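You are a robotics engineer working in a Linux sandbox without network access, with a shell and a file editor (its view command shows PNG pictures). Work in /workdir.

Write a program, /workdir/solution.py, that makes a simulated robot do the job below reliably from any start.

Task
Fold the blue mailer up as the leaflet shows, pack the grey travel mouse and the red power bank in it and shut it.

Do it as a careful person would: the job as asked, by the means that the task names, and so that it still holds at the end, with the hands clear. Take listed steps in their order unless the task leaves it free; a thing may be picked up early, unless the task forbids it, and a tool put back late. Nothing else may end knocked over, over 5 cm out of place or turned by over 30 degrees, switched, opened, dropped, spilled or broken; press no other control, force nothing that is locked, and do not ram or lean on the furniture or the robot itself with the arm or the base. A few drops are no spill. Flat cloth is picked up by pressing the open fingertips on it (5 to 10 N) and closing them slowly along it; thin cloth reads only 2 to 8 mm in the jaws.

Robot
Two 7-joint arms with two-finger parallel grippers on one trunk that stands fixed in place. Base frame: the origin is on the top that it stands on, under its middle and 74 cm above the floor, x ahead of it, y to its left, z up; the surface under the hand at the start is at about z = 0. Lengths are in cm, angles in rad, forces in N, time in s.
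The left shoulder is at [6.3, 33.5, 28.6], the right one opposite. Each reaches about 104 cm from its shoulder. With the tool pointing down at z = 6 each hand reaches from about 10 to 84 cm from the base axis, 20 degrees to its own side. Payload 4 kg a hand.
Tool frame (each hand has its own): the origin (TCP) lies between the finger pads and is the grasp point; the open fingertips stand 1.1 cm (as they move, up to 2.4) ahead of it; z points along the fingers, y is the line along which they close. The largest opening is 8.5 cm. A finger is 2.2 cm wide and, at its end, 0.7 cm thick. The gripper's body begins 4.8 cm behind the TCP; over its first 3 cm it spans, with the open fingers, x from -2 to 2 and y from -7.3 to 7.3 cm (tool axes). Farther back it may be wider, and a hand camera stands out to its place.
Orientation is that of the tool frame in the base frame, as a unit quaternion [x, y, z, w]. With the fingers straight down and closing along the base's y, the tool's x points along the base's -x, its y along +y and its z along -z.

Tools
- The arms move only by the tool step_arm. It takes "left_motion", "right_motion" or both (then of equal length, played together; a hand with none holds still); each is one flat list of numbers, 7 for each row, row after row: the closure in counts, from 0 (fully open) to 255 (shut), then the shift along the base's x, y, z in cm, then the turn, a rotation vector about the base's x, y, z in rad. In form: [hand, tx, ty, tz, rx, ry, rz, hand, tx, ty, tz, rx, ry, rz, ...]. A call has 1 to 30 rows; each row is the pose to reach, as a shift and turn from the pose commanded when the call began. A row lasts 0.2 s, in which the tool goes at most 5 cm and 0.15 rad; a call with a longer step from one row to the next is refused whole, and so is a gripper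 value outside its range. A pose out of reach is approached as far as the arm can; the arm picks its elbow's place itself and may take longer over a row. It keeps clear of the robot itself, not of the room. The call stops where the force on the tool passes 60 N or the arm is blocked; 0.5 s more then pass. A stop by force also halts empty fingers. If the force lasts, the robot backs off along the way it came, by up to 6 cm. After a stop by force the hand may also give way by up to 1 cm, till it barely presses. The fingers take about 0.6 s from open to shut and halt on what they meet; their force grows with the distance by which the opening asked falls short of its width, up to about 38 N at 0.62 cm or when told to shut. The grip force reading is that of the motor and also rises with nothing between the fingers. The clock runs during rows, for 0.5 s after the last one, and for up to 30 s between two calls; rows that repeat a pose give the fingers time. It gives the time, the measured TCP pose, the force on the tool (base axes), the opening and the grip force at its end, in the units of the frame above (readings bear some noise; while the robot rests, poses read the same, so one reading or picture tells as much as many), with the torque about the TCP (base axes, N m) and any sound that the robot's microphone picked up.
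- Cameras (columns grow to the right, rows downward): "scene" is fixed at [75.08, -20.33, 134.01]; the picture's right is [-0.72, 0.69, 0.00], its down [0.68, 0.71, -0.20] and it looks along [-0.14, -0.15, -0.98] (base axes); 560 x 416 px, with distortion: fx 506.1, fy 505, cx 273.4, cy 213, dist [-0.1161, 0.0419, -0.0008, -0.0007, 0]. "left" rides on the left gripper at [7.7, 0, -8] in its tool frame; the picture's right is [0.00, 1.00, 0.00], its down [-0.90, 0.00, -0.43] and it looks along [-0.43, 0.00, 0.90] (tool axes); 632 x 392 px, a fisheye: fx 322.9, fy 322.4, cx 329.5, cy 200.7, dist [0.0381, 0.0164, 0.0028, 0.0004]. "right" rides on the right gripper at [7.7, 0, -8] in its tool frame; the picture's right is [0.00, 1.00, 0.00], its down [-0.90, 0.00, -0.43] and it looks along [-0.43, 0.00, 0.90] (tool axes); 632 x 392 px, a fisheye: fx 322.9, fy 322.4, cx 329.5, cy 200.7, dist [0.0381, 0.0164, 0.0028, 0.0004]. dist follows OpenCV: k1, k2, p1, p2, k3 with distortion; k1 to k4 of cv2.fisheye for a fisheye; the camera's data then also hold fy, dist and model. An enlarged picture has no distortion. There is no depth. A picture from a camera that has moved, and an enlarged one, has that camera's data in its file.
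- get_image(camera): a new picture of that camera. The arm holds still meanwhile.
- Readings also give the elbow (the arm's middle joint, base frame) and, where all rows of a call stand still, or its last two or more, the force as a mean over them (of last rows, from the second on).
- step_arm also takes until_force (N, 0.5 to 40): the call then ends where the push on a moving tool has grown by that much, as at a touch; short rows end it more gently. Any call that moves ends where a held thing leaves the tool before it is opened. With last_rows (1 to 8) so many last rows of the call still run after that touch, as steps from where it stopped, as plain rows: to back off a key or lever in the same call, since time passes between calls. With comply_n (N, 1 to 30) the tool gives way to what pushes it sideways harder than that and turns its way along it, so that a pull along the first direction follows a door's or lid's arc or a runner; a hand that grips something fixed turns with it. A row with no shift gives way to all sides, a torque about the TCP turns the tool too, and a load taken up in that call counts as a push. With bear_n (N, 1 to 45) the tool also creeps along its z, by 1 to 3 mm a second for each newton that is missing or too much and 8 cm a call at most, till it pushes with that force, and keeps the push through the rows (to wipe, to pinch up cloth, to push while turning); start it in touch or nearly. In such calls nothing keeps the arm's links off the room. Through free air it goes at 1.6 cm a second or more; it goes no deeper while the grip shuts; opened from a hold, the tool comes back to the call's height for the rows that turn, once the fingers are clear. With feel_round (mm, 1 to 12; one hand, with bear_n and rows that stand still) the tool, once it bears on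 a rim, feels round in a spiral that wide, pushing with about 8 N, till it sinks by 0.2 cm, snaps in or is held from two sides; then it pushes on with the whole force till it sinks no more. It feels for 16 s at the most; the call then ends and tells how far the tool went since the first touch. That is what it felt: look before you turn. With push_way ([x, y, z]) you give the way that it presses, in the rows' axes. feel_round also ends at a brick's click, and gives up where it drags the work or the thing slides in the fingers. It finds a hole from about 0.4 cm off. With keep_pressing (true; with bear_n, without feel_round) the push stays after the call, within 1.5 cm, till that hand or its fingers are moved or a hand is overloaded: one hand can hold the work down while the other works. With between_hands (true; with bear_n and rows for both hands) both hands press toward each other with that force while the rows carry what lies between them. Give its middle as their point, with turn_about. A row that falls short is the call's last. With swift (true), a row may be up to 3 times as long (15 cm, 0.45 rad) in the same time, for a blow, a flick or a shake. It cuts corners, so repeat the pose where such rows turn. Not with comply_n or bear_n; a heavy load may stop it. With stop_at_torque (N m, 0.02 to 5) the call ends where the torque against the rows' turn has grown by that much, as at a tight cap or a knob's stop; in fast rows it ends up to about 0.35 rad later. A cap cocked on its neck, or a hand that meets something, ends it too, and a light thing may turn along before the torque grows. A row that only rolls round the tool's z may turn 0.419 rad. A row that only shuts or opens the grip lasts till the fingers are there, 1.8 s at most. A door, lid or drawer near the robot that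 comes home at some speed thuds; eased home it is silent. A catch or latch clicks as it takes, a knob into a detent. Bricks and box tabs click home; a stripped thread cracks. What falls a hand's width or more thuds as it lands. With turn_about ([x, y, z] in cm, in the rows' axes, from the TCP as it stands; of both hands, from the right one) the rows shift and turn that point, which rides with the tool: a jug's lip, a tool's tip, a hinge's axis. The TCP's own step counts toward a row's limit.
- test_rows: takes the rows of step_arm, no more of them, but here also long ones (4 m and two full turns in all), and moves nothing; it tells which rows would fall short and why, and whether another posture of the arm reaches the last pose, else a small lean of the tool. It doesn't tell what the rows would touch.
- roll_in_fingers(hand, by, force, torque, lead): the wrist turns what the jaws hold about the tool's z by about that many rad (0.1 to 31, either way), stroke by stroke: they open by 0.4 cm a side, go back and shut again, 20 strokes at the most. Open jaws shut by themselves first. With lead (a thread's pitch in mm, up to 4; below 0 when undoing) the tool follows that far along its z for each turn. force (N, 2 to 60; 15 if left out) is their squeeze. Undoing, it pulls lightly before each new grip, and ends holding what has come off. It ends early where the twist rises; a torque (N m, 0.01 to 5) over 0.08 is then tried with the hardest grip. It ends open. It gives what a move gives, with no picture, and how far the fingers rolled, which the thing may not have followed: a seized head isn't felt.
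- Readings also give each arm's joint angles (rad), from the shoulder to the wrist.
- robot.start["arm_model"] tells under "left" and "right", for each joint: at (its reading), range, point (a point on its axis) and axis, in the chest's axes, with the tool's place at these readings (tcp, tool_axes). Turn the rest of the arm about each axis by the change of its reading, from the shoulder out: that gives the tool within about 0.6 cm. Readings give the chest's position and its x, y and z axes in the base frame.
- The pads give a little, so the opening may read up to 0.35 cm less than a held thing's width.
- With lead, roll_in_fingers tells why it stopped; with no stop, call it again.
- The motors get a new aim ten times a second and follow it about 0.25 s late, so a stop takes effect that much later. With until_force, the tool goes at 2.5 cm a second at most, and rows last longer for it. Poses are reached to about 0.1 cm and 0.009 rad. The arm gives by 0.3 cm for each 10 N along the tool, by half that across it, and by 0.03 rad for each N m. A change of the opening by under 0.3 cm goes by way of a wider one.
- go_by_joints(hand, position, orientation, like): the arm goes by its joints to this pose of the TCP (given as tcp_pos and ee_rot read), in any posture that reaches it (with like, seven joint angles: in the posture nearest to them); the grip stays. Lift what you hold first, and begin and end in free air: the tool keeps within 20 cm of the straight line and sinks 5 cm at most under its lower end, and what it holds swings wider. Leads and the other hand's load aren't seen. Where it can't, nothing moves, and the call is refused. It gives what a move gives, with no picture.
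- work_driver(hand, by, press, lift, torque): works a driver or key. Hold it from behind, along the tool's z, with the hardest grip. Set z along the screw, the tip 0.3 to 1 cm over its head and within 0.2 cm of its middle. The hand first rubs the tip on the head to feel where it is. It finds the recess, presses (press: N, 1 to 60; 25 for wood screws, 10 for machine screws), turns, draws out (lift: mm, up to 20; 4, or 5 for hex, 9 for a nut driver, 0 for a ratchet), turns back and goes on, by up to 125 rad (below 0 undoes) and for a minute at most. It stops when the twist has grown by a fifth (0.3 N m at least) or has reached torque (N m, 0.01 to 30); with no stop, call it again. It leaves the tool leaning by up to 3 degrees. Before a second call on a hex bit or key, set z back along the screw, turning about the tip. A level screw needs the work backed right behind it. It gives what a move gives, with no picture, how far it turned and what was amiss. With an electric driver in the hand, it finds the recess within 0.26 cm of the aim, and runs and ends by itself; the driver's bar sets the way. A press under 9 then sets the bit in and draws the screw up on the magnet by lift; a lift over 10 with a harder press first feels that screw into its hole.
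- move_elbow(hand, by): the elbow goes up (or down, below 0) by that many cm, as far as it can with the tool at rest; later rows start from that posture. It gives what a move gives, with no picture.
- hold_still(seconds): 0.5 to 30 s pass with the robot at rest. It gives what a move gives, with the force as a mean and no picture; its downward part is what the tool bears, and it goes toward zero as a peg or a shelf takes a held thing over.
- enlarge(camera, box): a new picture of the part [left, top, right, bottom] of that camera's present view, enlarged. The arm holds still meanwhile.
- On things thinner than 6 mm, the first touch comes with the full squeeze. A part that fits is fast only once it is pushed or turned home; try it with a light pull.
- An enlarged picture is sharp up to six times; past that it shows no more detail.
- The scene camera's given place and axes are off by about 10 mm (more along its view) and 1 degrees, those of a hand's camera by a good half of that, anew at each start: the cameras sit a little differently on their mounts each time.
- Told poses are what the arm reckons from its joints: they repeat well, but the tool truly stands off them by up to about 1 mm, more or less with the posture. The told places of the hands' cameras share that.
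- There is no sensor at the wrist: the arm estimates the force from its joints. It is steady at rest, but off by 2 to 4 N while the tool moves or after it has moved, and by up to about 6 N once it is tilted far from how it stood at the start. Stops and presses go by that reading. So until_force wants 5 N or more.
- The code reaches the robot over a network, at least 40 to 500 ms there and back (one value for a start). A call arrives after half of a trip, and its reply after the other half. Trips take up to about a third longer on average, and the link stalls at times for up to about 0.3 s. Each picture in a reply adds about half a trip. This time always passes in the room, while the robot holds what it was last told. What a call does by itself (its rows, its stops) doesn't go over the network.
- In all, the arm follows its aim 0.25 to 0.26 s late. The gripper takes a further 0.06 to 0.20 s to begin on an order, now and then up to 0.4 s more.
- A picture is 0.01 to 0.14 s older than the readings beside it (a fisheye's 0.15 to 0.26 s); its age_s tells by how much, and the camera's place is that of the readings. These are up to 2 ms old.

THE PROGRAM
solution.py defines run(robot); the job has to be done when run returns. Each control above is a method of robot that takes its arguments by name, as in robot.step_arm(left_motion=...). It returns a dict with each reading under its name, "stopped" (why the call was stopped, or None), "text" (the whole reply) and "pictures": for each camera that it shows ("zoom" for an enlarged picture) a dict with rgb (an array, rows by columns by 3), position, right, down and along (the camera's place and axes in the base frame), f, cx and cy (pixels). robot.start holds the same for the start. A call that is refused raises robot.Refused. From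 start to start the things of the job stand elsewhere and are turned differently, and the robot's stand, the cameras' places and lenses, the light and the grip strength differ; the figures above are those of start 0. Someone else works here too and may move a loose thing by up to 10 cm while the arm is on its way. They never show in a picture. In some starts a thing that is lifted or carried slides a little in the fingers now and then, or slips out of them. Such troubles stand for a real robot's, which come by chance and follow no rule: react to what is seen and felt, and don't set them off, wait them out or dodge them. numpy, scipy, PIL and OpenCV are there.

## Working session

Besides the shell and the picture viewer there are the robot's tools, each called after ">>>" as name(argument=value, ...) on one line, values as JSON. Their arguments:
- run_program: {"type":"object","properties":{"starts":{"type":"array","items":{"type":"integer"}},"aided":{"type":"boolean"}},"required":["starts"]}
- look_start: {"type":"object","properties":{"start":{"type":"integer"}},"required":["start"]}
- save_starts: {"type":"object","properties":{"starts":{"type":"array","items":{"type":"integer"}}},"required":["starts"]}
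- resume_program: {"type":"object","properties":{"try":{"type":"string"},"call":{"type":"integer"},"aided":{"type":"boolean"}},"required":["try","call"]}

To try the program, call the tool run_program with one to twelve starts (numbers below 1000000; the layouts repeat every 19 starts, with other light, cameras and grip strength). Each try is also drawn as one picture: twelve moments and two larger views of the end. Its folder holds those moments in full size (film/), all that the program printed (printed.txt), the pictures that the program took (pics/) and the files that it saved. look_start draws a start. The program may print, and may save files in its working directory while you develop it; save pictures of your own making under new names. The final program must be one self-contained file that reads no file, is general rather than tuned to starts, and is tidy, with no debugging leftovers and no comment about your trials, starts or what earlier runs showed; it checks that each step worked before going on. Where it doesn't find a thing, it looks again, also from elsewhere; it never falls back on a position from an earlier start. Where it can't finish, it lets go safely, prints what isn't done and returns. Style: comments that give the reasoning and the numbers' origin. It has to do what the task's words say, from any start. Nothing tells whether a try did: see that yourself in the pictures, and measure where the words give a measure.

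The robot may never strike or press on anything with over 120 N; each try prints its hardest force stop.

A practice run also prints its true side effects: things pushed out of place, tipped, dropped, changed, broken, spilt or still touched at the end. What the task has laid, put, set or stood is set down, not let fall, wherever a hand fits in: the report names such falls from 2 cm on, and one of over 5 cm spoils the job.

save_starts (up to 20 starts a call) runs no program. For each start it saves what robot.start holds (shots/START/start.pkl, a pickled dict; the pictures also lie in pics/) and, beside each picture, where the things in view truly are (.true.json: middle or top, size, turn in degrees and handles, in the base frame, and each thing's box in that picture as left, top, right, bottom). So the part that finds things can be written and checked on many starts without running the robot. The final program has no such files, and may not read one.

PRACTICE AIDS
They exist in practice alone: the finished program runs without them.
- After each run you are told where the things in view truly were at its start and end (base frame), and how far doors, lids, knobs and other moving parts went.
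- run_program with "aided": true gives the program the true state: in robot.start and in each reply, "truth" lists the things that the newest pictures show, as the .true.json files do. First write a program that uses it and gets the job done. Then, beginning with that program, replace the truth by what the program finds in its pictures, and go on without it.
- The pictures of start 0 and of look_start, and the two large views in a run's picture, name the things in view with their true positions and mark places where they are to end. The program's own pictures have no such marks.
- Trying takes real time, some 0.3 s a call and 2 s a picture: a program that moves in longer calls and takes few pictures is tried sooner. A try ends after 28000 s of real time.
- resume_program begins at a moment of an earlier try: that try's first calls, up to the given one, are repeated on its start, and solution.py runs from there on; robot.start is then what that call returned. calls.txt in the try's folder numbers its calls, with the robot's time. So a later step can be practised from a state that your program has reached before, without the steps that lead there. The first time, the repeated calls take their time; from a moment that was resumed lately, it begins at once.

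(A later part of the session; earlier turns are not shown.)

View /workdir/pics/leaf.png

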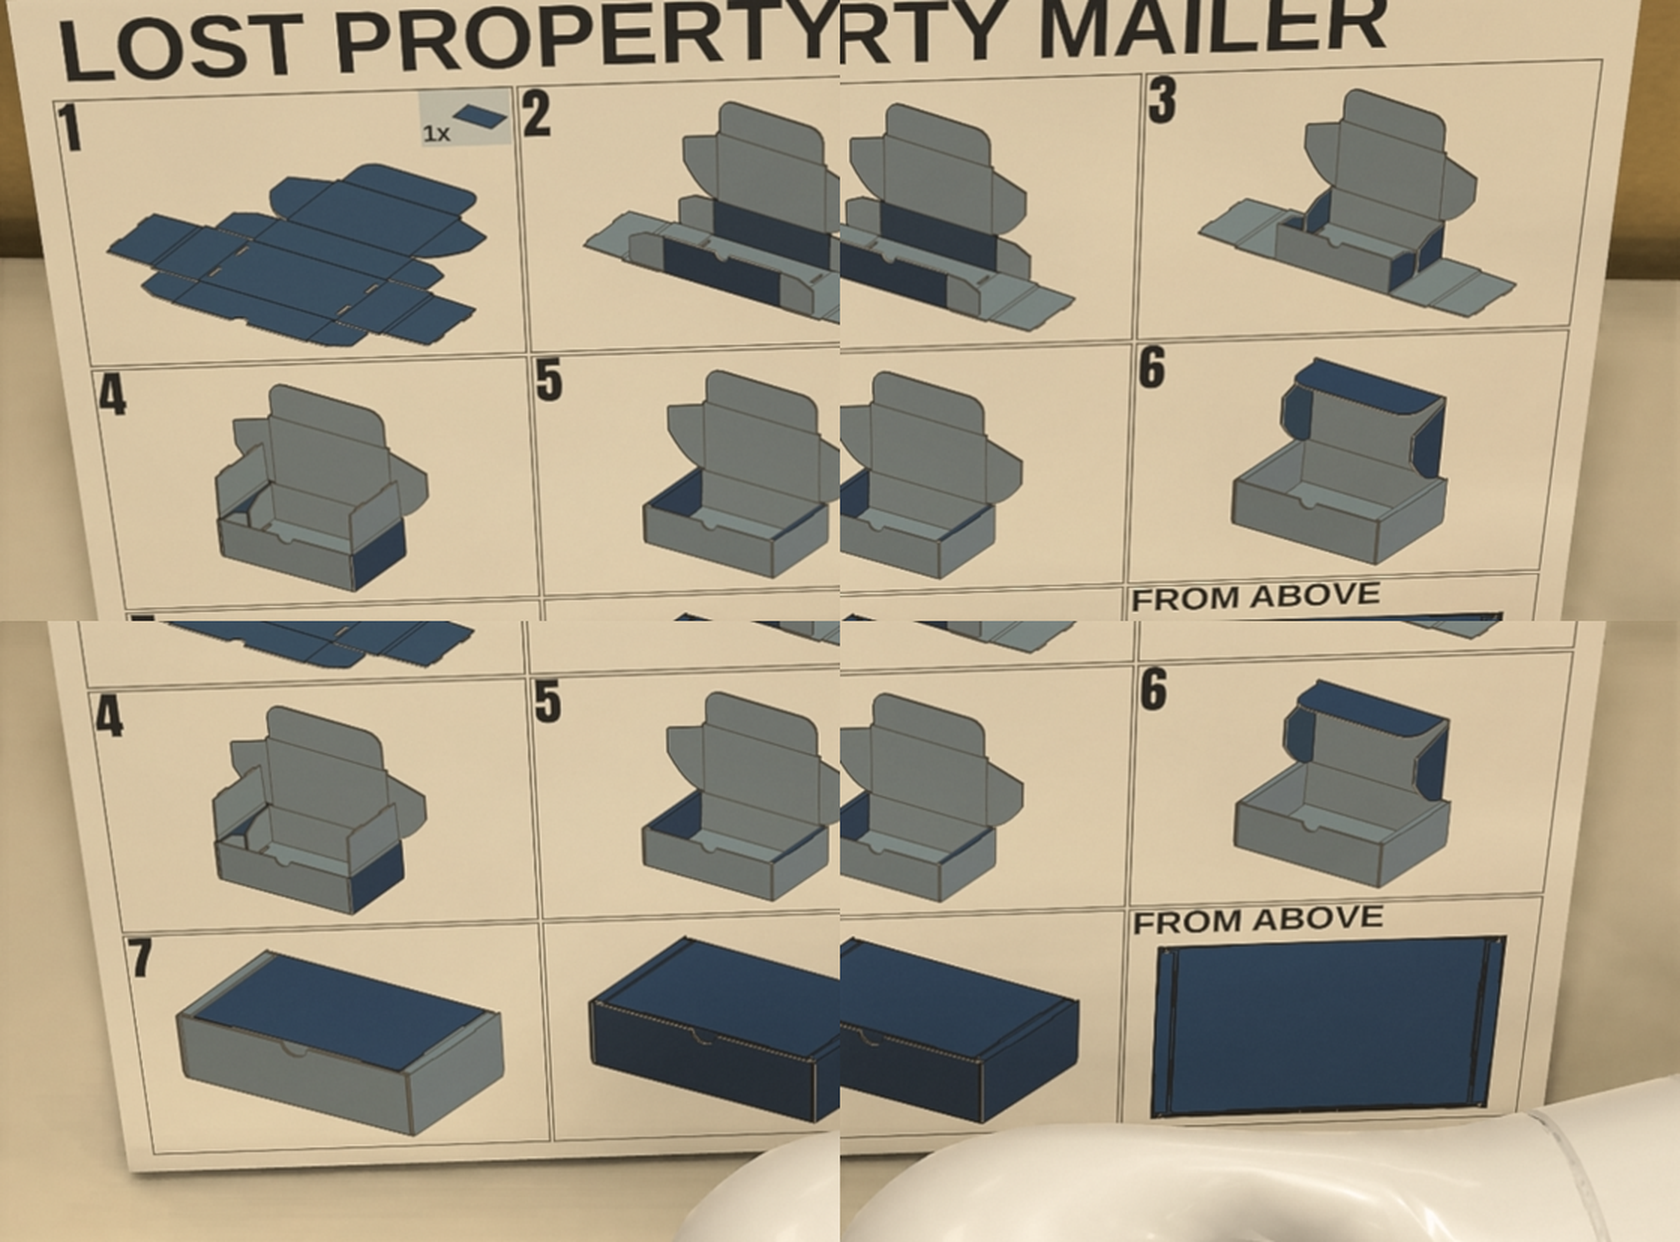

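View /workdir/runs/002_start0/pics/010_zoom.png

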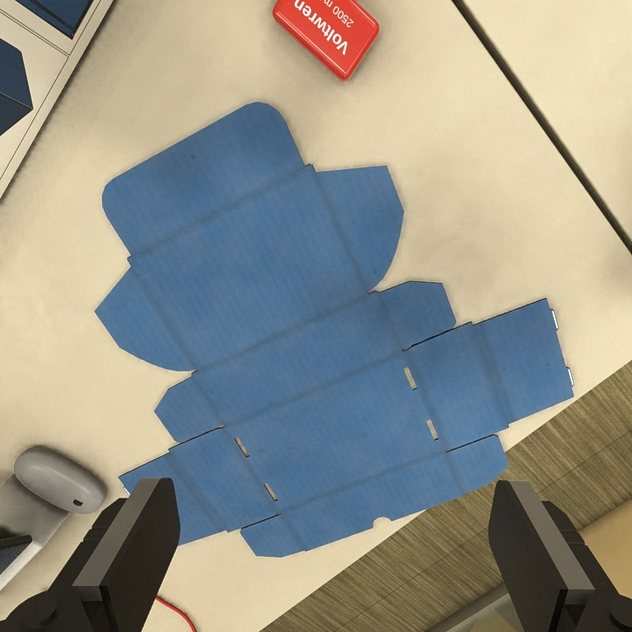

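```bash
cd /workdir; pip list 2>/dev/null | head -30; which gcc g++ cc; mkdir -p dev; cat > dev/cam.py <<'E'
import numpy as np, json, cv2
from PIL import Image
def load(path):
    d=json.load(open(path.replace('.png','.json'))); d['rgb']=np.array(Image.open(path).convert('RGB')); return d
def project(pic,P):
    P=np.asarray(P,float); q=(P-np.array(pic['position']))@np.array([pic['right'],pic['down'],pic['along']]).T
    z=np.maximum(q[...,2],1e-3); x=q[...,0]/z; y=q[...,1]/z
    k=pic.get('dist')
    if k is not None and pic.get('model')=='fisheye':
        r=np.hypot(x,y)+1e-12; t=np.arctan(r); td=t*(1+k[0]*t**2+k[1]*t**4+k[2]*t**6+k[3]*t**8); x=x*td/r; y=y*td/r
    elif k is not None:
        r2=np.minimum(x*x+y*y,1.5); s=1+k[0]*r2+k[1]*r2**2+k[4]*r2**3
        x,y=x*s+2*k[2]*x*y+k[3]*(r2+2*x*x), y*s+k[2]*(r2+2*y*y)+2*k[3]*x*y
    return np.stack([pic['f']*x+pic['cx'],pic.get('fy',pic['f'])*y+pic['cy']],-1)
def rectify(pic,o,ex,ey,xr,yr,ppc):
    xs=np.arange(xr[0],xr[1],1/ppc); ys=np.arange(yr[1],yr[0],-1/ppc)
    X,Y=np.meshgrid(xs,ys); P=np.array(o)+X[...,None]*np.array(ex)+Y[...,None]*np.array(ey)
    uv=project(pic,P).astype(np.float32)
    return cv2.remap(pic['rgb'],uv[...,0],uv[...,1],cv2.INTER_CUBIC)
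def grid(im,xr,yr,ppc,step=1,lab=2):
    im=im.copy(); ov=im.copy()
    for x in np.arange(np.ceil(xr[0]),xr[1],step):
        u=int(round((x-xr[0])*ppc)); cv2.line(ov,(u,0),(u,im.shape[0]),(255,255,0) if x%5==0 else (255,255,255),1)
        if x%lab==0: cv2.putText(im,'%g'%x,(u-6,12),0,0.4,(255,0,0),1); cv2.putText(ov,'%g'%x,(u-6,12),0,0.4,(255,0,0),1)
    for y in np.arange(np.ceil(yr[0]),yr[1],step):
        v=int(round((yr[1]-y)*ppc)); cv2.line(ov,(0,v),(im.shape[1],v),(255,255,0) if y%5==0 else (255,255,255),1)
        if y%lab==0: cv2.putText(im,'%g'%y,(2,v+4),0,0.4,(255,0,0),1); cv2.putText(ov,'%g'%y,(2,v+4),0,0.4,(255,0,0),1)
    return cv2.addWeighted(im,0.72,ov,0.28,0)
E
cat > solution.py <<'E'
import numpy as np, time
from scipy.spatial.transform import Rotation as Ro
def run(robot):
    r=robot.go_by_joints(hand='right',position=[50,-35,25],orientation=[0,1,0,0])
    for box in ([150,60,330,240],[300,60,480,240],[150,180,330,360],[300,180,480,360]):
        robot.enlarge(camera='right',box=box)
    r=robot.step_arm(right_motion=[0,-5,0,0,0,0,0,0,-10,0,0,0,0,0])
    print(r['text'][:3000]); print(r.keys(), list(r['pictures']))
    print([t['name'] for t in r['truth']] if isinstance(r['truth'],list) else r['truth'].keys())
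    robot.enlarge(camera='right',box=[200,60,440,300])
    r=robot.test_rows(left_motion=[0,10,-30,-25,0,0,0]); print(r['text'])
    # the left hand side-on in front of the right camera
    r=robot.go_by_joints(hand='right',position=[50,-22,42],orientation=Ro.from_matrix(np.array([[0,0,1],[1,0,0],[0,1,0]]).T).as_quat().tolist())
    print(r['text'][:200])
    r=robot.go_by_joints(hand='left',position=[50,10,30],orientation=Ro.from_matrix(np.array([[0,1,0],[1,0,0],[0,0,-1]]).T).as_quat().tolist())
    print(r['text'][:600])
    for g in (0,128,255):
        r=robot.step_arm(left_motion=[g,0,0,0,0,0,0]*5)
        print(g,r['left_finger_gap'],r['left_tcp_pos'],r['left_ee_rot'])
        robot.enlarge(camera='right',box=[230,40,430,260])
    r=robot.go_by_joints(hand='left',position=[50,10,30],orientation=[0,1,0,0])
    print(r['text'][:600])
    robot.enlarge(camera='right',box=[210,20,450,260])
E
```

```text
which: no gcc in (/usr/local/sbin:/usr/local/bin:/usr/sbin:/usr/bin:/sbin:/bin)
which: no g++ in (/usr/local/sbin:/usr/local/bin:/usr/sbin:/usr/bin:/sbin:/bin)
which: no cc in (/usr/local/sbin:/usr/local/bin:/usr/sbin:/usr/bin:/sbin:/bin)
```

>>> run_program(starts=[0], aided=true)

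```text
start 0: the program ran to its end; ended at 49 s after 18 calls; force stops 0; side effects: none; picture: runs/003_start0/film.png
truly, at the start (base frame, cm): blue mailer middle [61.6, -34.9, 0.2], turned 115.0 degrees; grey travel mouse middle [66.7, -63.7, 1.1], turned -40.0 degrees; blue mailer inside top [61.3, -35.0, 0.3], turned 115.0 degrees; red power bank middle [27.6, -35.8, 0.9], turned -127.0 degrees; blue mailer left lid wing middle [50.0, -52.5, 0.2], turned to 0.0 degrees (shut 90.0, open 0.0); blue mailer lid middle [45.4, -42.5, 0.2], turned to -0.0 degrees (shut 90.0, open 0.0); blue mailer left back ear middle [58.7, -49.6, 0.2], turned to 0.0 degrees (shut 90.0, open 0.0); blue mailer tuck flap middle [37.7, -46.1, 0.2], turned to -0.0 degrees (shut 90.0, open 0.0); leaflet middle [28.4, -65.4, 13.3], turned 138.0 degrees; blue mailer back wall middle [53.4, -38.7, 0.2], turned to -0.0 degrees (shut 90.0, open 0.0); blue mailer left outer wall middle [67.2, -46.6, 0.2], turned to -0.0 degrees (shut 90.0, open 0.0); blue mailer right lid wing middle [40.7, -32.5, 0.2], turned to 0.0 degrees (shut 90.0, open 0.0); blue mailer left wall top middle [68.6, -49.8, 0.2], turned to 0.0 degrees (shut 90.0, open 0.0); blue mailer left inner wall middle [70.1, -52.9, 0.2], turned to 0.0 degrees (shut 90.0, open 0.0); blue mailer right back ear middle [48.4, -27.7, 0.2], turned to 0.0 degrees (shut 90.0, open 0.0); blue mailer right inner wall middle [53.2, -16.8, 0.2], turned to 0.0 degrees (shut 90.0, open 0.0)
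truly, at the end (base frame, cm): blue mailer middle [61.6, -34.9, 0.2], turned 115.0 degrees; grey travel mouse middle [66.7, -63.7, 1.1], turned -40.0 degrees; blue mailer inside top [61.3, -35.0, 0.3], turned 115.0 degrees; red power bank middle [27.6, -35.8, 0.9], turned -127.0 degrees; blue mailer right inner wall middle [53.2, -16.8, 0.2], turned to 0.0 degrees (shut 90.0, open 0.0); blue mailer right wall top middle [54.7, -19.9, 0.2], turned to 0.0 degrees (shut 90.0, open 0.0); blue mailer right back ear middle [48.4, -27.7, 0.2], turned to 0.0 degrees (shut 90.0, open 0.0); blue mailer right outer wall middle [56.1, -23.1, 0.2], turned to -0.0 degrees (shut 90.0, open 0.0); blue mailer right lid wing middle [40.7, -32.5, 0.2], turned to 0.0 degrees (shut 90.0, open 0.0); blue mailer right front ear middle [64.6, -20.1, 0.2], turned to -0.0 degrees (shut 90.0, open 0.0); dishcloth middle [15.9, 5.5, 1.6], its own corners [[14.9, -0.6, 0.2], [6.7, 1.9, 0.1], [20.9, 16.9, 0.1], [30.6, 0.1, 0.1]], 33% lying open
truly, parts that move: blue mailer left lid wing turns from 90 (shut) to 0 (open) degrees: 0 at the start, 0 to 0 on the way, 0 at the end; blue mailer lid turns from 90 (shut) to 0 (open) degrees: -0 at the start, -0 to -0 on the way, -0 at the end; blue mailer left back ear turns from 90 (shut) to 0 (open) degrees: 0 at the start, 0 to 0 on the way, 0 at the end; blue mailer tuck flap turns from 90 (shut) to 0 (open) degrees: -0 at the start, -0 to -0 on the way, -0 at the end; blue mailer back wall turns from 90 (shut) to 0 (open) degrees: -0 at the start, -0 to -0 on the way, -0 at the end; blue mailer left outer wall turns from 90 (shut) to 0 (open) degrees: -0 at the start, -0 to -0 on the way, -0 at the end; blue mailer right lid wing turns from 90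 (shut) to 0 (open) degrees: 0 at the start, 0 to 0 on the way, 0 at the end; blue mailer left wall top turns from 90 (shut) to 0 (open) degrees: 0 at the start, 0 to 0 on the way, 0 at the end
ft_wrist_torque', 'left_finger_gap', 'left_grasp_force', 'left_joint angles', 'left_elbow', 'right_tcp_pos', 'right_ee_rot', 'right_contact_force', 'right_wrist_torque', 'right_finger_gap', 'right_grasp_force', 'right_joint angles', 'right_elbow', "right joints allow a turn about the tool's z of", 'chest position', 'chest axes', 'truth', 'pictures']) []
['blue mailer', 'grey travel mouse', 'blue mailer inside', 'red power bank', 'blue mailer right lid wing', 'blue mailer lid', 'blue mailer right back ear', 'blue mailer tuck flap', 'blue mailer back wall', 'blue mailer right outer wall', 'blue mailer left lid wing', 'blue mailer right wall top', 'blue mailer right inner wall', 'blue mailer left back ear', 'leaflet', 'blue mailer right front ear']
left hand would fall short: row 1 (row 1: joint 4 at its end (1 is at the shoulder); short by 24.3 cm and 0.0 rad; no clear posture reaches the last pose from here)
time_s: 17.6
left_tcp_pos: [54.32, -0.4, 33.05]
left_ee_rot: [0.0, 1.0, 0.0, 0.0]
left_contact_force: [0.0, -0.5, -1.1]
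left_wrist_torque: [-0.02, -0.01, 0.01]
left_finger_gap: 8.52
left_grasp_force: 
time_s: 30.4
left_tcp_pos: [50.05, 9.96, 29.98]
left_ee_rot: [0.708, 0.706, 0.002, -0.001]
left_contact_force: [-0.2, -1.8, -2.1]
left_wrist_torque: [0.25, 0.06, -0.11]
left_finger_gap: 8.52
left_grasp_force: 0.0
left_joint angles: [0.967, 0.543, 0.85, 1.302, -0.398, 1.468, -1.719]
left_elbow: [19.19, 15.22, 64.39]
right_tcp_pos: [49.98, -21.99, 41.95]
right_ee_rot: [0.5, 0.5, 0.5, -0.5]
right_contact_force: [1.9, 3.1, -2.2]
right_wrist_torque: [0.77, 0.31, 0.62]
right_finger_gap: 8.52
right_grasp_force: 0.0
right_joint angles: [2.079, -0.874, 2.101, 1.689, -0.843, 1.356, 2.066]
right_elbow: [
0 8.52 [50.05, 9.95, 29.98] [0.708, 0.706, 0.002, -0.001]
128 4.2 [50.04, 9.95, 29.98] [0.708, 0.706, 0.002, -0.001]
255 0.0 [50.05, 9.95, 29.98] [0.708, 0.706, 0.002, -0.001]
time_s: 49.4
left_tcp_pos: [50.04, 9.97, 30.01]
left_ee_rot: [-0.002, 1.0, 0.001, -0.001]
left_contact_force: [0.6, -0.9, -2.5]
left_wrist_torque: [-0.05, 0.13, -0.1]
left_finger_gap: 0.0
left_grasp_force: 30.0
left_joint angles: [0.295, 0.485, -0.312, 1.269, 0.145, 1.412, 2.543]
left_elbow: [24.8, 27.9, 65.91]
right_tcp_pos: [49.98, -21.99, 41.95]
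right_ee_rot: [-0.5, -0.5, -0.5, 0.5]
right_contact_force: [2.5, 2.0, -1.5]
right_wrist_torque: [0.69, 0.29, 0.68]
right_finger_gap: 8.52
right_grasp_force: 0.0
right_joint angles: [2.079, -0.874, 2.1, 1.689, -0.843, 1.354, 2.065]
right_elbow: [22.8
```

```bash
cd /workdir; python3 -c "import scipy,cv2,numpy;print(scipy.__version__,cv2.__version__,numpy.__version__)"; ls runs/003_start0/pics | grep png | tr '\n' ' '; head -30 runs/003_start0/printed.txt | cut -c1-300 | tail -14; python3 - <<'E'
import sys; sys.path.insert(0,'dev')
from cam import *
import glob
fs=sorted(glob.glob('runs/003_start0/pics/*zoom.png'))
a=np.radians(115.0); ex=[np.cos(a),np.sin(a),0]; ey=[-np.sin(a),np.cos(a),0]
pic=load('runs/002_start0/pics/010_zoom.png')
xr=(-25,25); yr=(-14,31)
im=rectify(pic,[61.6,-34.9,0.3],ex,ey,xr,yr,30)
Image.fromarray(grid(im,xr,yr,30)).save('pics/rect.png')
ims=[]
for f,ey_ in zip(fs[-4:],[0,0,0,0]):
    pic=load(f)
    xr=(-11,11); yr=(-4,20)
    ims.append(grid(rectify(pic,[50.05,9.96,30],[1,0,0],[0,0,1],xr,yr,30),xr,yr,30))
Image.fromarray(np.vstack([np.hstack(ims[:2]),np.hstack(ims[2:])])).save('pics/grip.png')
E
```

```text
1.16.1 4.12.0 2.3.5
000_left.png 000_right.png 000_scene.png 002_zoom.png 003_zoom.png 004_zoom.png 005_zoom.png 007_zoom.png 014_zoom.png 016_zoom.png 019_zoom.png 022_zoom.png right_elbow: [18.7, -12.99, 63.4]
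right joints allow a turn about the tool's z of: [1.222, -6.109]
chest position: [-0.0, 0.0, 28.58]
chest axes: [[1.0, 0.0, 0.0], [0.0, 1.0, 0.0], [0.0, 0.0, 1.0]]
dict_keys(['stopped', 'text', 'time_s', 'left_tcp_pos', 'left_ee_rot', 'left_contact_force', 'left_wrist_torque', 'left_finger_gap', 'left_grasp_force', 'left_joint angles', 'left_elbow', 'right_tcp_pos', 'right_ee_rot', 'right_contact_force', 'right_wrist_torque', 'right_finger_gap', 'right_grasp_f
['blue mailer', 'grey travel mouse', 'blue mailer inside', 'red power bank', 'blue mailer right lid wing', 'blue mailer lid', 'blue mailer right back ear', 'blue mailer tuck flap', 'blue mailer back wall', 'blue mailer right outer wall', 'blue mailer left lid wing', 'blue mailer right wall top', 'bl
left hand would fall short: row 1 (row 1: joint 4 at its end (1 is at the shoulder); short by 24.3 cm and 0.0 rad; no clear posture reaches the last pose from here)
time_s: 17.6
left_tcp_pos: [54.32, -0.4, 33.05]
left_ee_rot: [0.0, 1.0, 0.0, 0.0]
left_contact_force: [0.0, -0.5, -1.1]
left_wrist_torque: [-0.02, -0.01, 0.01]
left_finger_gap: 8.52
left_grasp_force: 
```

View /workdir/pics/rect.png

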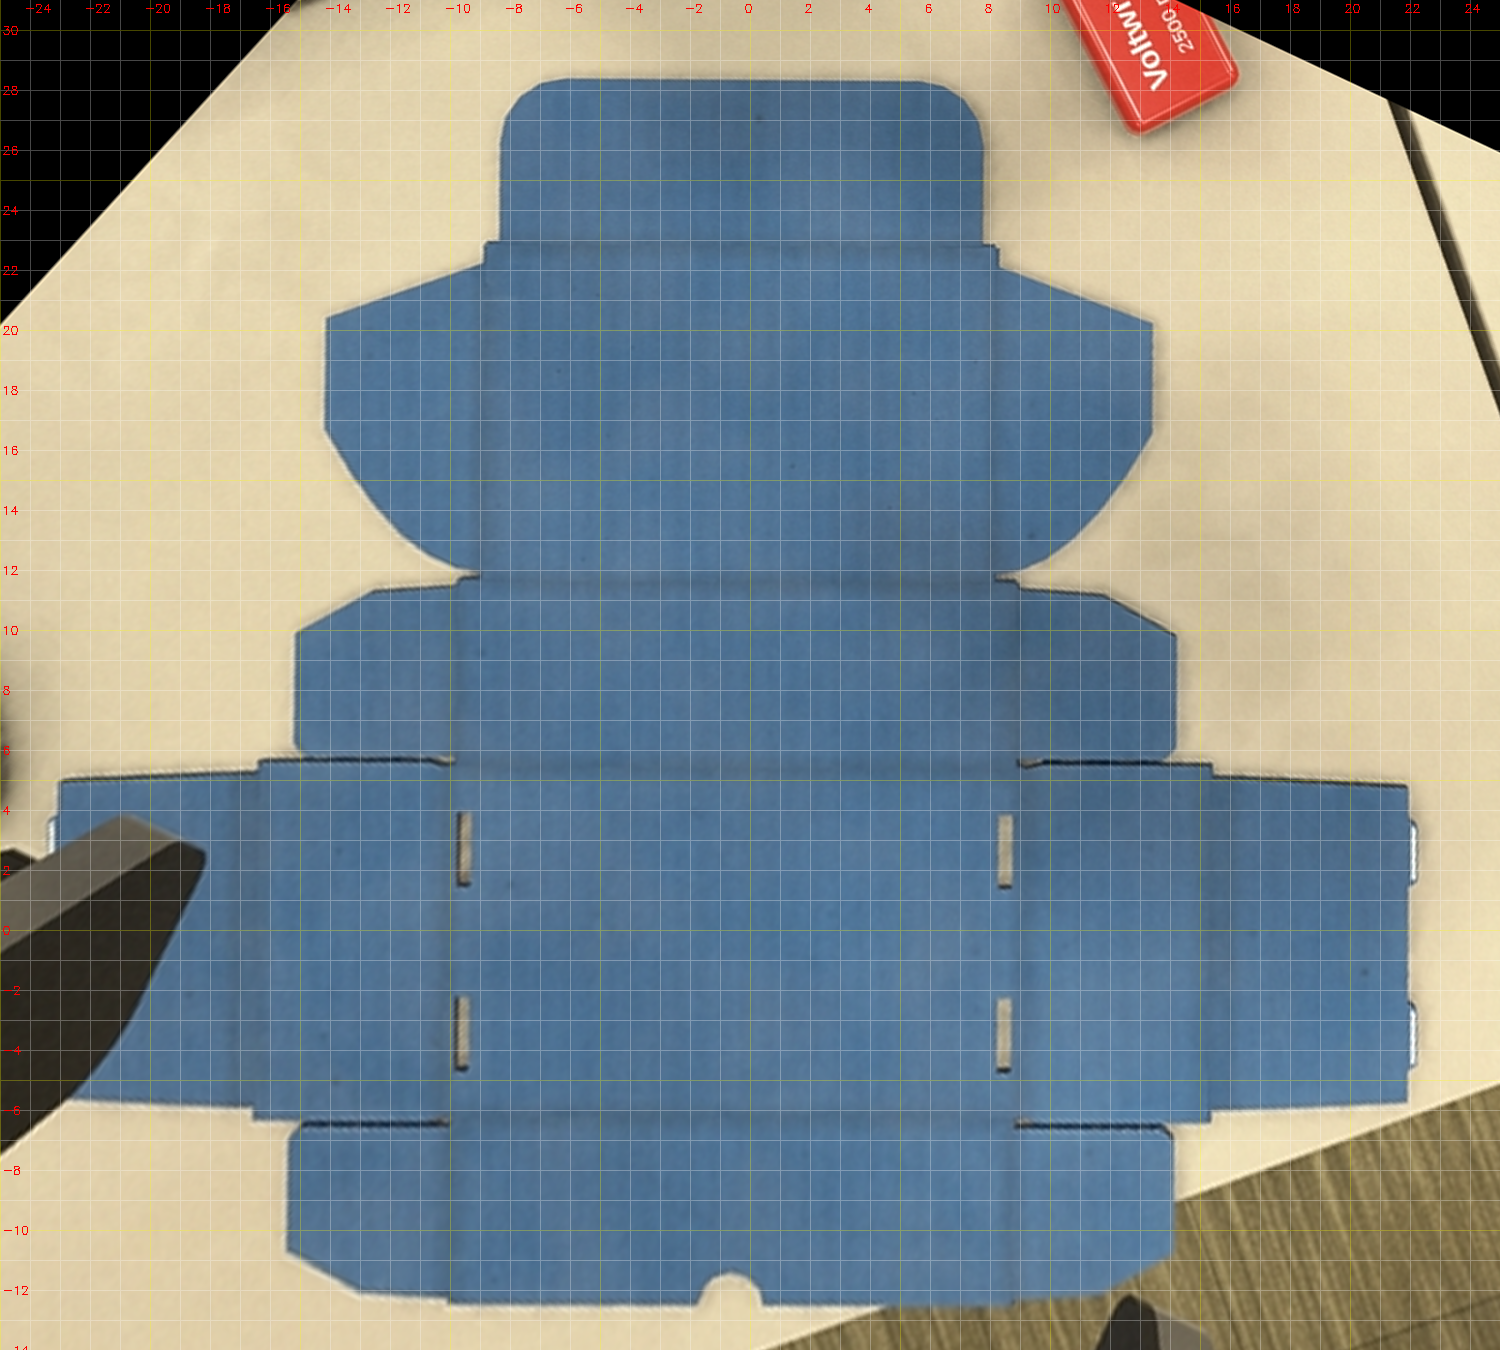

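View /workdir/pics/grip.png

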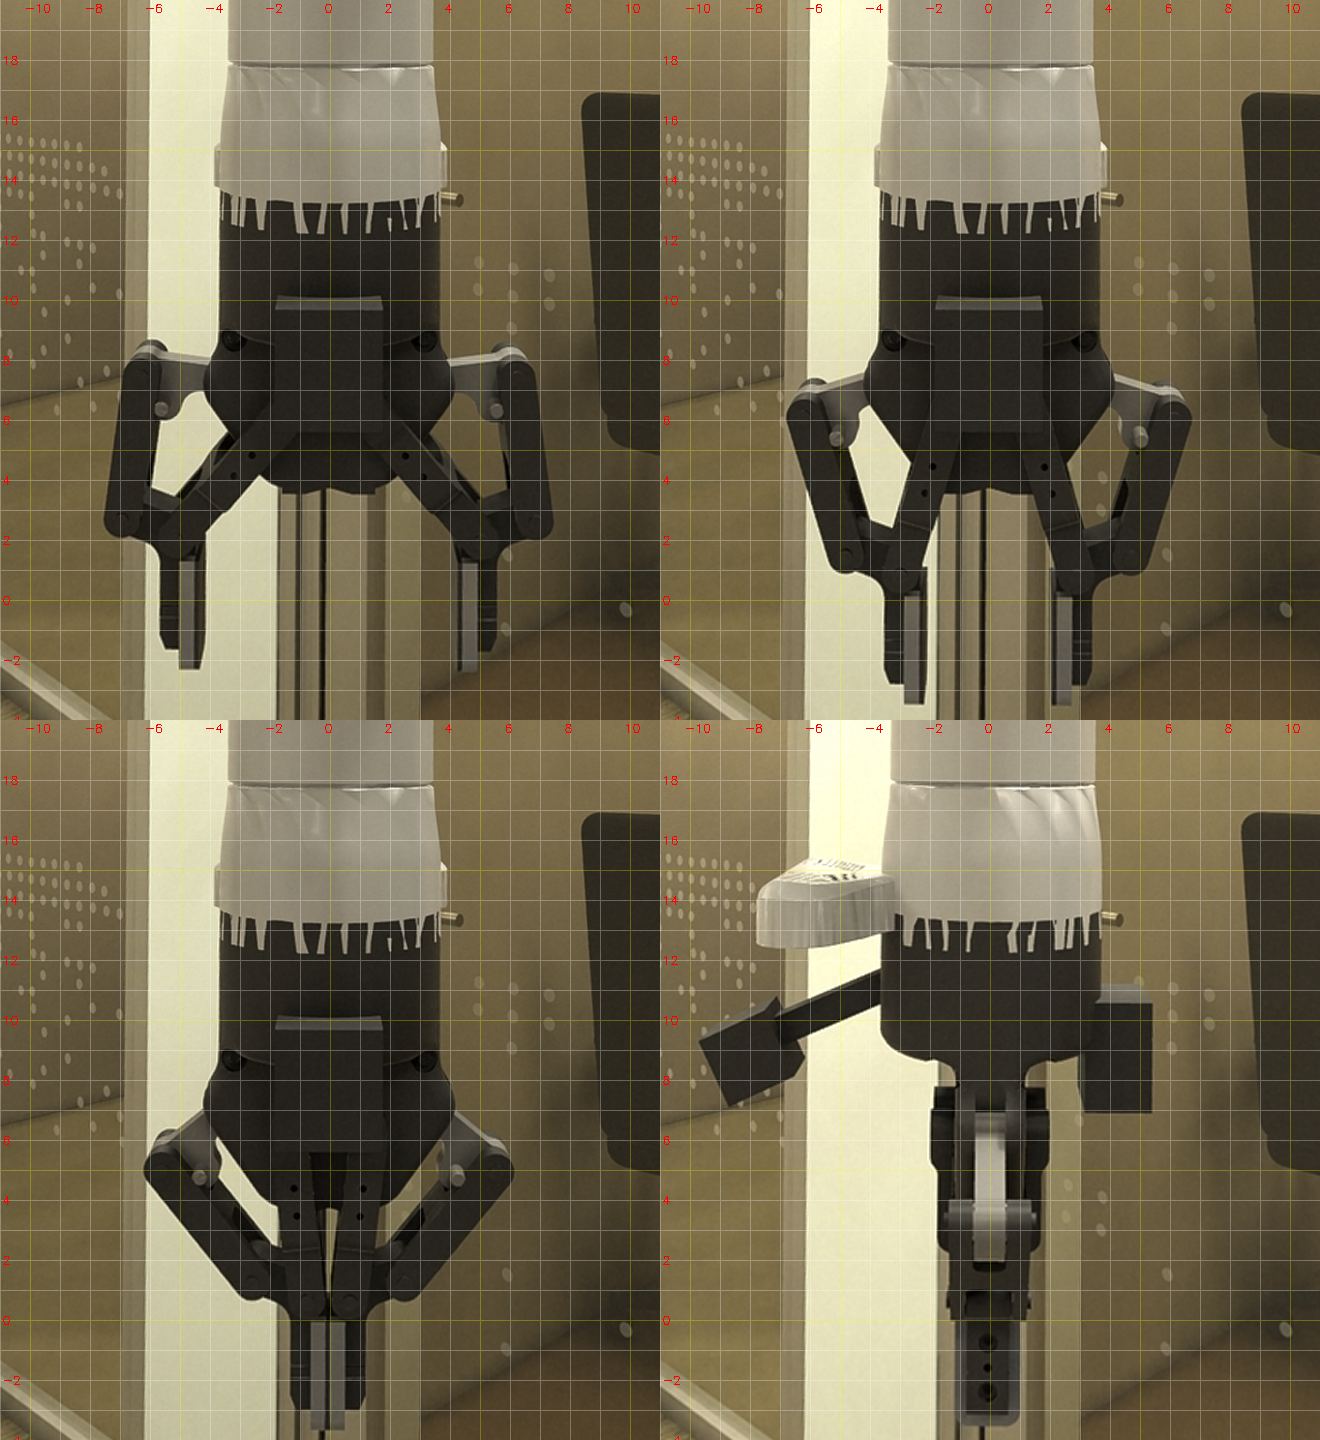

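```bash
cd /workdir
cat > dev/base.py <<'E'
import math
import numpy as np
import cv2
from scipy.spatial.transform import Rotation as Ro

V = lambda *a: np.array(a, float)
X, Y, Z = np.eye(3)
def unit(v): return np.asarray(v, float) / np.linalg.norm(v)
def rot(axis, deg): return Ro.from_rotvec(unit(axis) * math.radians(deg)).as_matrix()
def tool(z, y):
    z = unit(z); y = unit(np.asarray(y, float) - z * (z @ y))
    return np.column_stack([np.cross(y, z), y, z])
def ahead(gap):
    return min(2.4, 1.1 + math.sqrt(5.7 ** 2 - (gap / 2 - 0.5) ** 2) - 4.29)
def counts(gap): return float(np.clip(round(255 * (1 - gap / 8.5)), 0, 255))

class Bot:
    def __init__(s, robot):
        s.robot = robot; s.r = robot.start; s.cmd = {}; s.gap = {}
        for h in ('left', 'right'):
            s.sync(h); s.gap[h] = s.r[h + '_finger_gap'] if s.r[h + '_finger_gap'] > 0.4 else 0
        s.o = np.zeros(3); s.F = np.eye(3); s.T = {}
    def meas(s, h): return V(*s.r[h + '_tcp_pos']), Ro.from_quat(s.r[h + '_ee_rot']).as_matrix()
    def sync(s, h): s.cmd[h] = s.meas(h)
    def force(s, h): return s.F.T @ V(*s.r[h + '_contact_force'])
    def tip(s, h, measured=True):
        p, R = s.meas(h) if measured else s.cmd[h]
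        return s.F.T @ (p + R[:, 2] * ahead(s.gap[h]) - s.o)
    def ori(s, h): return s.F.T @ s.cmd[h][1]
    def world(s, w):
        p, R, gap = w; R = s.F @ R
        return s.o + s.F @ V(*p) - R[:, 2] * ahead(gap), R, gap
    def jump(s, h, w, like=None):
        p, R, gap = s.world(w)
        kw = {} if like is None else {'like': [float(x) for x in like]}
        s.r = s.robot.go_by_joints(hand=h, position=p.tolist(), orientation=Ro.from_matrix(R).as_quat().tolist(), **kw)
        s.sync(h)
    def rows(s, h, ws, step, turn):
        p, R = s.cmd[h]; g = s.gap[h]; out = []
        for w in ws:
            q, S, k = s.world(w); d = Ro.from_matrix(S @ R.T).as_rotvec()
            a, b = p + R[:, 2] * ahead(g), q + S[:, 2] * ahead(k)
            n = max(1, math.ceil(max(np.linalg.norm(q - p) / step, np.linalg.norm(d) / turn, abs(k - g) / 2.5) - 1e-6))
            for i in range(1, n + 1):
                t = i / n; Rt = Ro.from_rotvec(d * t).as_matrix() @ R; gt = g + (k - g) * t
                out.append((a + (b - a) * t - Rt[:, 2] * ahead(gt), Rt, gt))
            p, R, g = q, S, k
        return out
    def go(s, left=None, right=None, step=3.0, turn=0.12, **kw):
        plan = {h: s.rows(h, ws, step, turn) for h, ws in (('left', left), ('right', right)) if ws}
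        n = max(map(len, plan.values()))
        for h in plan: plan[h] += [plan[h][-1]] * (n - len(plan[h]))
        for i in range(0, n, 30):
            args = {}
            for h, rows in plan.items():
                p, R = s.cmd[h]
                args[h + '_motion'] = [float(x) for q, S, g in rows[i:i + 30] for x in (counts(g), *(q - p), *Ro.from_matrix(S @ R.T).as_rotvec())]
            s.r = s.robot.step_arm(**args, **kw)
            for h, rows in plan.items():
                q, S, s.gap[h] = rows[i:i + 30][-1]; s.cmd[h] = (q, S)
                if s.r['stopped'] or 'bear_n' in kw or 'comply_n' in kw: s.sync(h)
            if s.r['stopped']:
                print('  STOP', s.r['stopped']); return False
        return True
    # ---- practice only
    def truth(s, cam=None, frame=False):
        if cam: s.r = {**s.r, **s.robot.get_image(camera=cam)}
        s.T = {t['name'].replace('blue mailer ', ''): t for t in s.r['truth']}
        if frame and 'blue mailer' in s.T:
            m = s.T['blue mailer']; s.o = V(*m['centre'][:2], 0); s.F = rot(Z, m['yaw'])
    def show(s, label='', cam=None):
        s.truth(cam); m = s.T.get('blue mailer')
        ab = lambda n: ''.join(w[0] for w in n.split())
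        txt = ' '.join('%s=%.0f' % (ab(n), t['now']) for n, t in sorted(s.T.items()) if 'now' in t and abs(t['now']) > 0.6)
        if m: txt += ' |M %s yaw%+.0f tilt%s' % (np.round(s.F.T @ (V(*m['centre']) - s.o), 1).tolist(), (m['yaw'] - math.degrees(math.atan2(s.F[1, 0], s.F[0, 0])) + 180) % 360 - 180, m['tilt'])
        f = lambda v, n=1: ','.join(('%.' + str(n) + 'f') % x for x in v)
        print('%s t%.0f %s | L %s F %s | R %s F %s' % (label, s.r['time_s'], txt, f(s.tip('left')), f(s.force('left'), 0), f(s.tip('right')), f(s.force('right'), 0)))
    def zoom(s, at=(0, 3, 3), half=22):
        pic = s.scene if hasattr(s, 'scene') else s.robot.get_image(camera='scene')['pictures']['scene']
        s.scene = pic
        q = (s.o + s.F @ V(*at) - pic['position']) @ np.array([pic['right'], pic['down'], pic['along']]).T
        u, v, w = pic['cx'] + pic['f'] * q[0] / q[2], pic['cy'] + pic['f'] * q[1] / q[2], pic['f'] * half / q[2]
        H, W = pic['rgb'].shape[:2]
        s.r = {**s.r, **s.robot.enlarge(camera='scene', box=[int(max(0, u - w)), int(max(0, v - w)), int(min(W, u + w)), int(min(H, v + w))])}
E
cat > dev/e1.py <<'E'
def run(robot):
    b = Bot(robot); b.truth(frame=True); b.show('start', 'scene')
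    RL = tool(V(-0.45, 0, -1), Y)
    if (b.F @ RL)[:, 1] @ b.cmd['left'][1][:, 1] < -0.3: RL = tool(V(-0.45, 0, -1), -Y)
    print('RL', np.round(RL, 2).tolist())
    b.go(left=[((19, 0, 15), RL, 8.5), ((19, 0, 2), RL, 8.5)]); b.show('above')
    b.go(left=[((19, 0, 0.3), RL, 8.5)], step=0.5); b.show('touch')
    b.go(left=[((19, 0, 0.0), RL, 8.5)], step=0.5); b.show('press')
    RR = tool(-Z, Y)
    if (b.F @ RR)[:, 1] @ b.cmd['right'][1][:, 1] < 0: RR = tool(-Z, -Y)
    print('RR', np.round(RR, 2).tolist())
    x = 3.0
    b.go(right=[((x, -14, 15), RR, 0), ((x, -14, 1.5), RR, 0)]); b.show('above')
    b.go(right=[((x, -14, 0.05), RR, 0)], step=0.5); b.show('down')
    for y in (-13, -12.8, -12.6, -12.5):
        b.go(right=[((x, y, 0.05), RR, 0)], step=0.3); b.show('push')
    for a in (5, 10, 20, 30):
        t = math.radians(a)
        b.go(right=[((x, -5.9 - 0.7 - 5.9 * math.cos(t), 0.05 + 5.9 * math.sin(t) * 0.8), RR, 0)], step=0.3); b.show('lift%d' % a)
    b.zoom(); b.show('zoom')
E
cat dev/base.py dev/e1.py > solution.py
```

```text
(no output)
```

>>> run_program(starts=[17], aided=true)

```text
start 17: the program ran to its end; ended at 22 s after 16 calls; force stops 0; side effects: lost box right inner is still touched; picture: runs/004_start17/film.png
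truly, at the start (base frame, cm): blue mailer middle [49.7, -31.3, 0.2], turned 147.0 degrees; grey travel mouse middle [61.4, -70.6, 1.1], turned 25.0 degrees; blue mailer inside top [49.4, -31.7, 0.3], turned 147.0 degrees; red power bank middle [27.0, -33.6, 0.9], turned 0.0 degrees; leaflet middle [36.2, -74.2, 13.3], turned 137.0 degrees; blue mailer right front ear middle [44.3, -17.3, 0.2], turned to -0.0 degrees (shut 90.0, open 0.0); blue mailer left lid wing middle [49.2, -52.5, 0.2], turned to 0.0 degrees (shut 90.0, open 0.0); blue mailer front wall middle [54.6, -23.8, 0.2], turned to 0.0 degrees (shut 90.0, open 0.0); blue mailer tuck flap middle [35.3, -53.6, 0.2], turned to -0.0 degrees (shut 90.0, open 0.0); blue mailer lid middle [39.9, -46.4, 0.2], turned to -0.0 degrees (shut 90.0, open 0.0); blue mailer left back ear middle [55.0, -45.4, 0.2], turned to 0.0 degrees (shut 90.0, open 0.0); blue mailer right outer wall middle [38.7, -24.3, 0.2], turned to -0.0 degrees (shut 90.0, open 0.0); blue mailer right wall top middle [35.8, -22.4, 0.2], turned to 0.0 degrees (shut 90.0, open 0.0); blue mailer right inner wall middle [32.9, -20.6, 0.2], turned to 0.0 degrees (shut 90.0, open 0.0); blue mailer back wall middle [44.8, -39.0, 0.2], turned to -0.0 degrees (shut 90.0, open 0.0); blue mailer left front ear middle [64.7, -30.4, 0.2], turned to -0.0 degrees (shut 90.0, open 0.0)
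truly, at the end (base frame, cm): blue mailer middle [49.7, -31.4, 0.2], turned 147.0 degrees; grey travel mouse middle [61.4, -70.6, 1.1], turned 25.0 degrees; blue mailer inside top [49.5, -31.7, 0.3], turned 147.0 degrees; red power bank middle [27.0, -33.6, 0.9], turned 0.0 degrees; blue mailer right inner wall middle [32.9, -20.6, 0.2], turned to 0.0 degrees (shut 90.0, open 0.0); blue mailer right wall top middle [35.8, -22.4, 0.2], turned to -0.0 degrees (shut 90.0, open 0.0); blue mailer right outer wall middle [38.8, -24.3, 0.2], turned to -0.0 degrees (shut 90.0, open 0.0); blue mailer right front ear middle [44.3, -17.3, 0.2], turned to -0.0 degrees (shut 90.0, open 0.0); blue mailer right back ear middle [34.7, -32.3, 0.2], turned to -0.0 degrees (shut 90.0, open 0.0); blue mailer front wall middle [54.6, -23.8, 0.2], turned to 0.0 degrees (shut 90.0, open 0.0); blue mailer right lid wing middle [30.6, -40.5, 0.2], turned to -0.0 degrees (shut 90.0, open 0.0); blue mailer back wall middle [44.8, -39.0, 0.2], turned to -0.0 degrees (shut 90.0, open 0.0); blue mailer left front ear middle [64.7, -30.4, 0.2], turned to 0.0 degrees (shut 90.0, open 0.0); blue mailer left outer wall middle [60.6, -38.4, 0.2], turned to 0.0 degrees (shut 90.0, open 0.0); blue mailer lid middle [40.0, -46.4, 0.2], turned to 0.0 degrees (shut 90.0, open 0.0); blue mailer left wall top middle [63.5, -40.3, 0.2], turned to -0.0 degrees (shut 90.0, open 0.0)
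truly, parts that move: blue mailer right front ear turns from 90 (shut) to 0 (open) degrees: -0 at the start, -0 to -0 on the way, -0 at the end; blue mailer left lid wing turns from 90 (shut) to 0 (open) degrees: 0 at the start, 0 to 0 on the way, 0 at the end; blue mailer front wall turns from 90 (shut) to 0 (open) degrees: 0 at the start, 0 to 0 on the way, 0 at the end; blue mailer tuck flap turns from 90 (shut) to 0 (open) degrees: -0 at the start, -0 to -0 on the way, -0 at the end; blue mailer lid turns from 90 (shut) to 0 (open) degrees: -0 at the start, -0 to -0 on the way, 0 at the end; blue mailer left back ear turns from 90 (shut) to 0 (open) degrees: 0 at the start, 0 to 0 on the way, 0 at the end; blue mailer right outer wall turns from 90 (shut) to 0 (open) degrees: -0 at the start, -0 to -0 on the way, -0 at the end; blue mailer right wall top turns from 90 (shut) to 0 (open) degrees: 0 at the start, 0 to 0 on the way, -0 at the end
start t0  |M [0.0, 0.0, 0.2] yaw+0 tilt0 | L 9.1,-21.2,28.7 F 0,0,0 | R -11.4,27.1,30.8 F 0,0,0
RL [[0.91, 0.0, -0.41], [0.0, -1.0, 0.0], [-0.41, 0.0, -0.91]]
above t4  |M [0.0, 0.0, 0.2] yaw+0 tilt0 | L 19.0,0.1,2.1 F -4,-3,-1 | R -11.4,27.1,30.8 F 1,-1,0
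touch t5  |M [-0.1, 0.1, 0.2] yaw+0 tilt0 | L 18.9,0.0,0.7 F -1,-2,7 | R -11.4,27.1,30.8 F 1,-1,1
press t6  |M [-0.1, 0.1, 0.2] yaw+0 tilt0 | L 18.9,0.0,0.7 F -1,-3,11 | R -11.4,27.1,30.8 F 0,-1,1
RR [[1.0, 0.0, -0.0], [0.0, -1.0, -0.0], [-0.0, 0.0, -1.0]]
above t10  |M [-0.1, 0.1, 0.2] yaw+0 tilt0 | L 18.9,0.0,0.7 F 1,-3,11 | R 1.8,-10.4,16.4 F 1,-0,1
down t12  |M [-0.1, 0.1, 0.2] yaw+0 tilt0 | L 18.9,0.0,0.7 F 1,-3,11 | R 1.8,-10.5,14.9 F 0,1,1
push t14  |M [-0.1, 0.1, 0.2] yaw+0 tilt0 | L 18.9,0.0,0.7 F 1,-3,11 | R 1.8,-9.5,14.9 F 1,-1,1
push t15  |M [-0.1, 0.1, 0.2] yaw+0 tilt0 | L 18.9,0.0,0.7 F 1,-3,11 | R 1.7,-9.3,14.9 F 1,-1,0
push t16  |M [-0.1, 0.1, 0.2] yaw+0 tilt0 | L 18.9,0.0,0.7 F 1,-3,11 | R 1.7,-9.1,15.0 F 1,-1,1
push t16  |M [-0.1, 0.1, 0.2] yaw+0 tilt0 | L 18.9,0.0,0.7 F 1,-3,11 | R 1.8,-9.0,15.0 F 1,-1,1
lift5 t18  |M [-0.1, 0.1, 0.2] yaw+0 tilt0 | L 18.9,0.0,0.7 F 1,-3,11 | R 1.8,-9.0,15.4 F 0,0,-0
lift10 t19  |M [-0.1, 0.1, 0.2] yaw+0 tilt0 | L 18.9,0.0,0.7 F 2,-2,11 | R 1.8,-8.9,15.8 F 0,-1,-0
lift20 t20  |M [-0.1, 0.1, 0.2] yaw+0 tilt0 | L 18.9,0.0,0.7 F 1,-2,11 | R 1.8,-8.6,16.5 F 1,-0,-1
lift30 t21  |M [-0.1, 0.1, 0.2] yaw+0 tilt0 | L 18.9,0.0,0.7 F 1,-2,11 | R 1.7,-8.2,17.3 F 1,-0,-0
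zoom t21  |M [-0.1, 0.1, 0.2] yaw+0 tilt0 | L 18.9,0.0,0.7 F 1,-2,11 | R 1.7,-8.2,17.3 F 1,-0,-0
```

```bash
cd /workdir; ls runs/004_start17/pics runs/004_start17/film; python3 -c "
from PIL import Image
print(Image.open('runs/004_start17/film.png').size)"
```

```text
runs/004_start17/film:
00_0s.png
01_0s.png
02_0s.png
03_5s.png
04_11s.png
05_11s.png
06_16s.png
07_16s.png
08_21s.png
09_21s.png
10_21s.png
11_22s.png

runs/004_start17/pics:
000_left.json
000_left.png
000_right.json
000_right.png
000_scene.json
000_scene.png
001_scene.json
001_scene.png
019_scene.json
019_scene.png
020_zoom.json
020_zoom.png
(1280, 1000)
```

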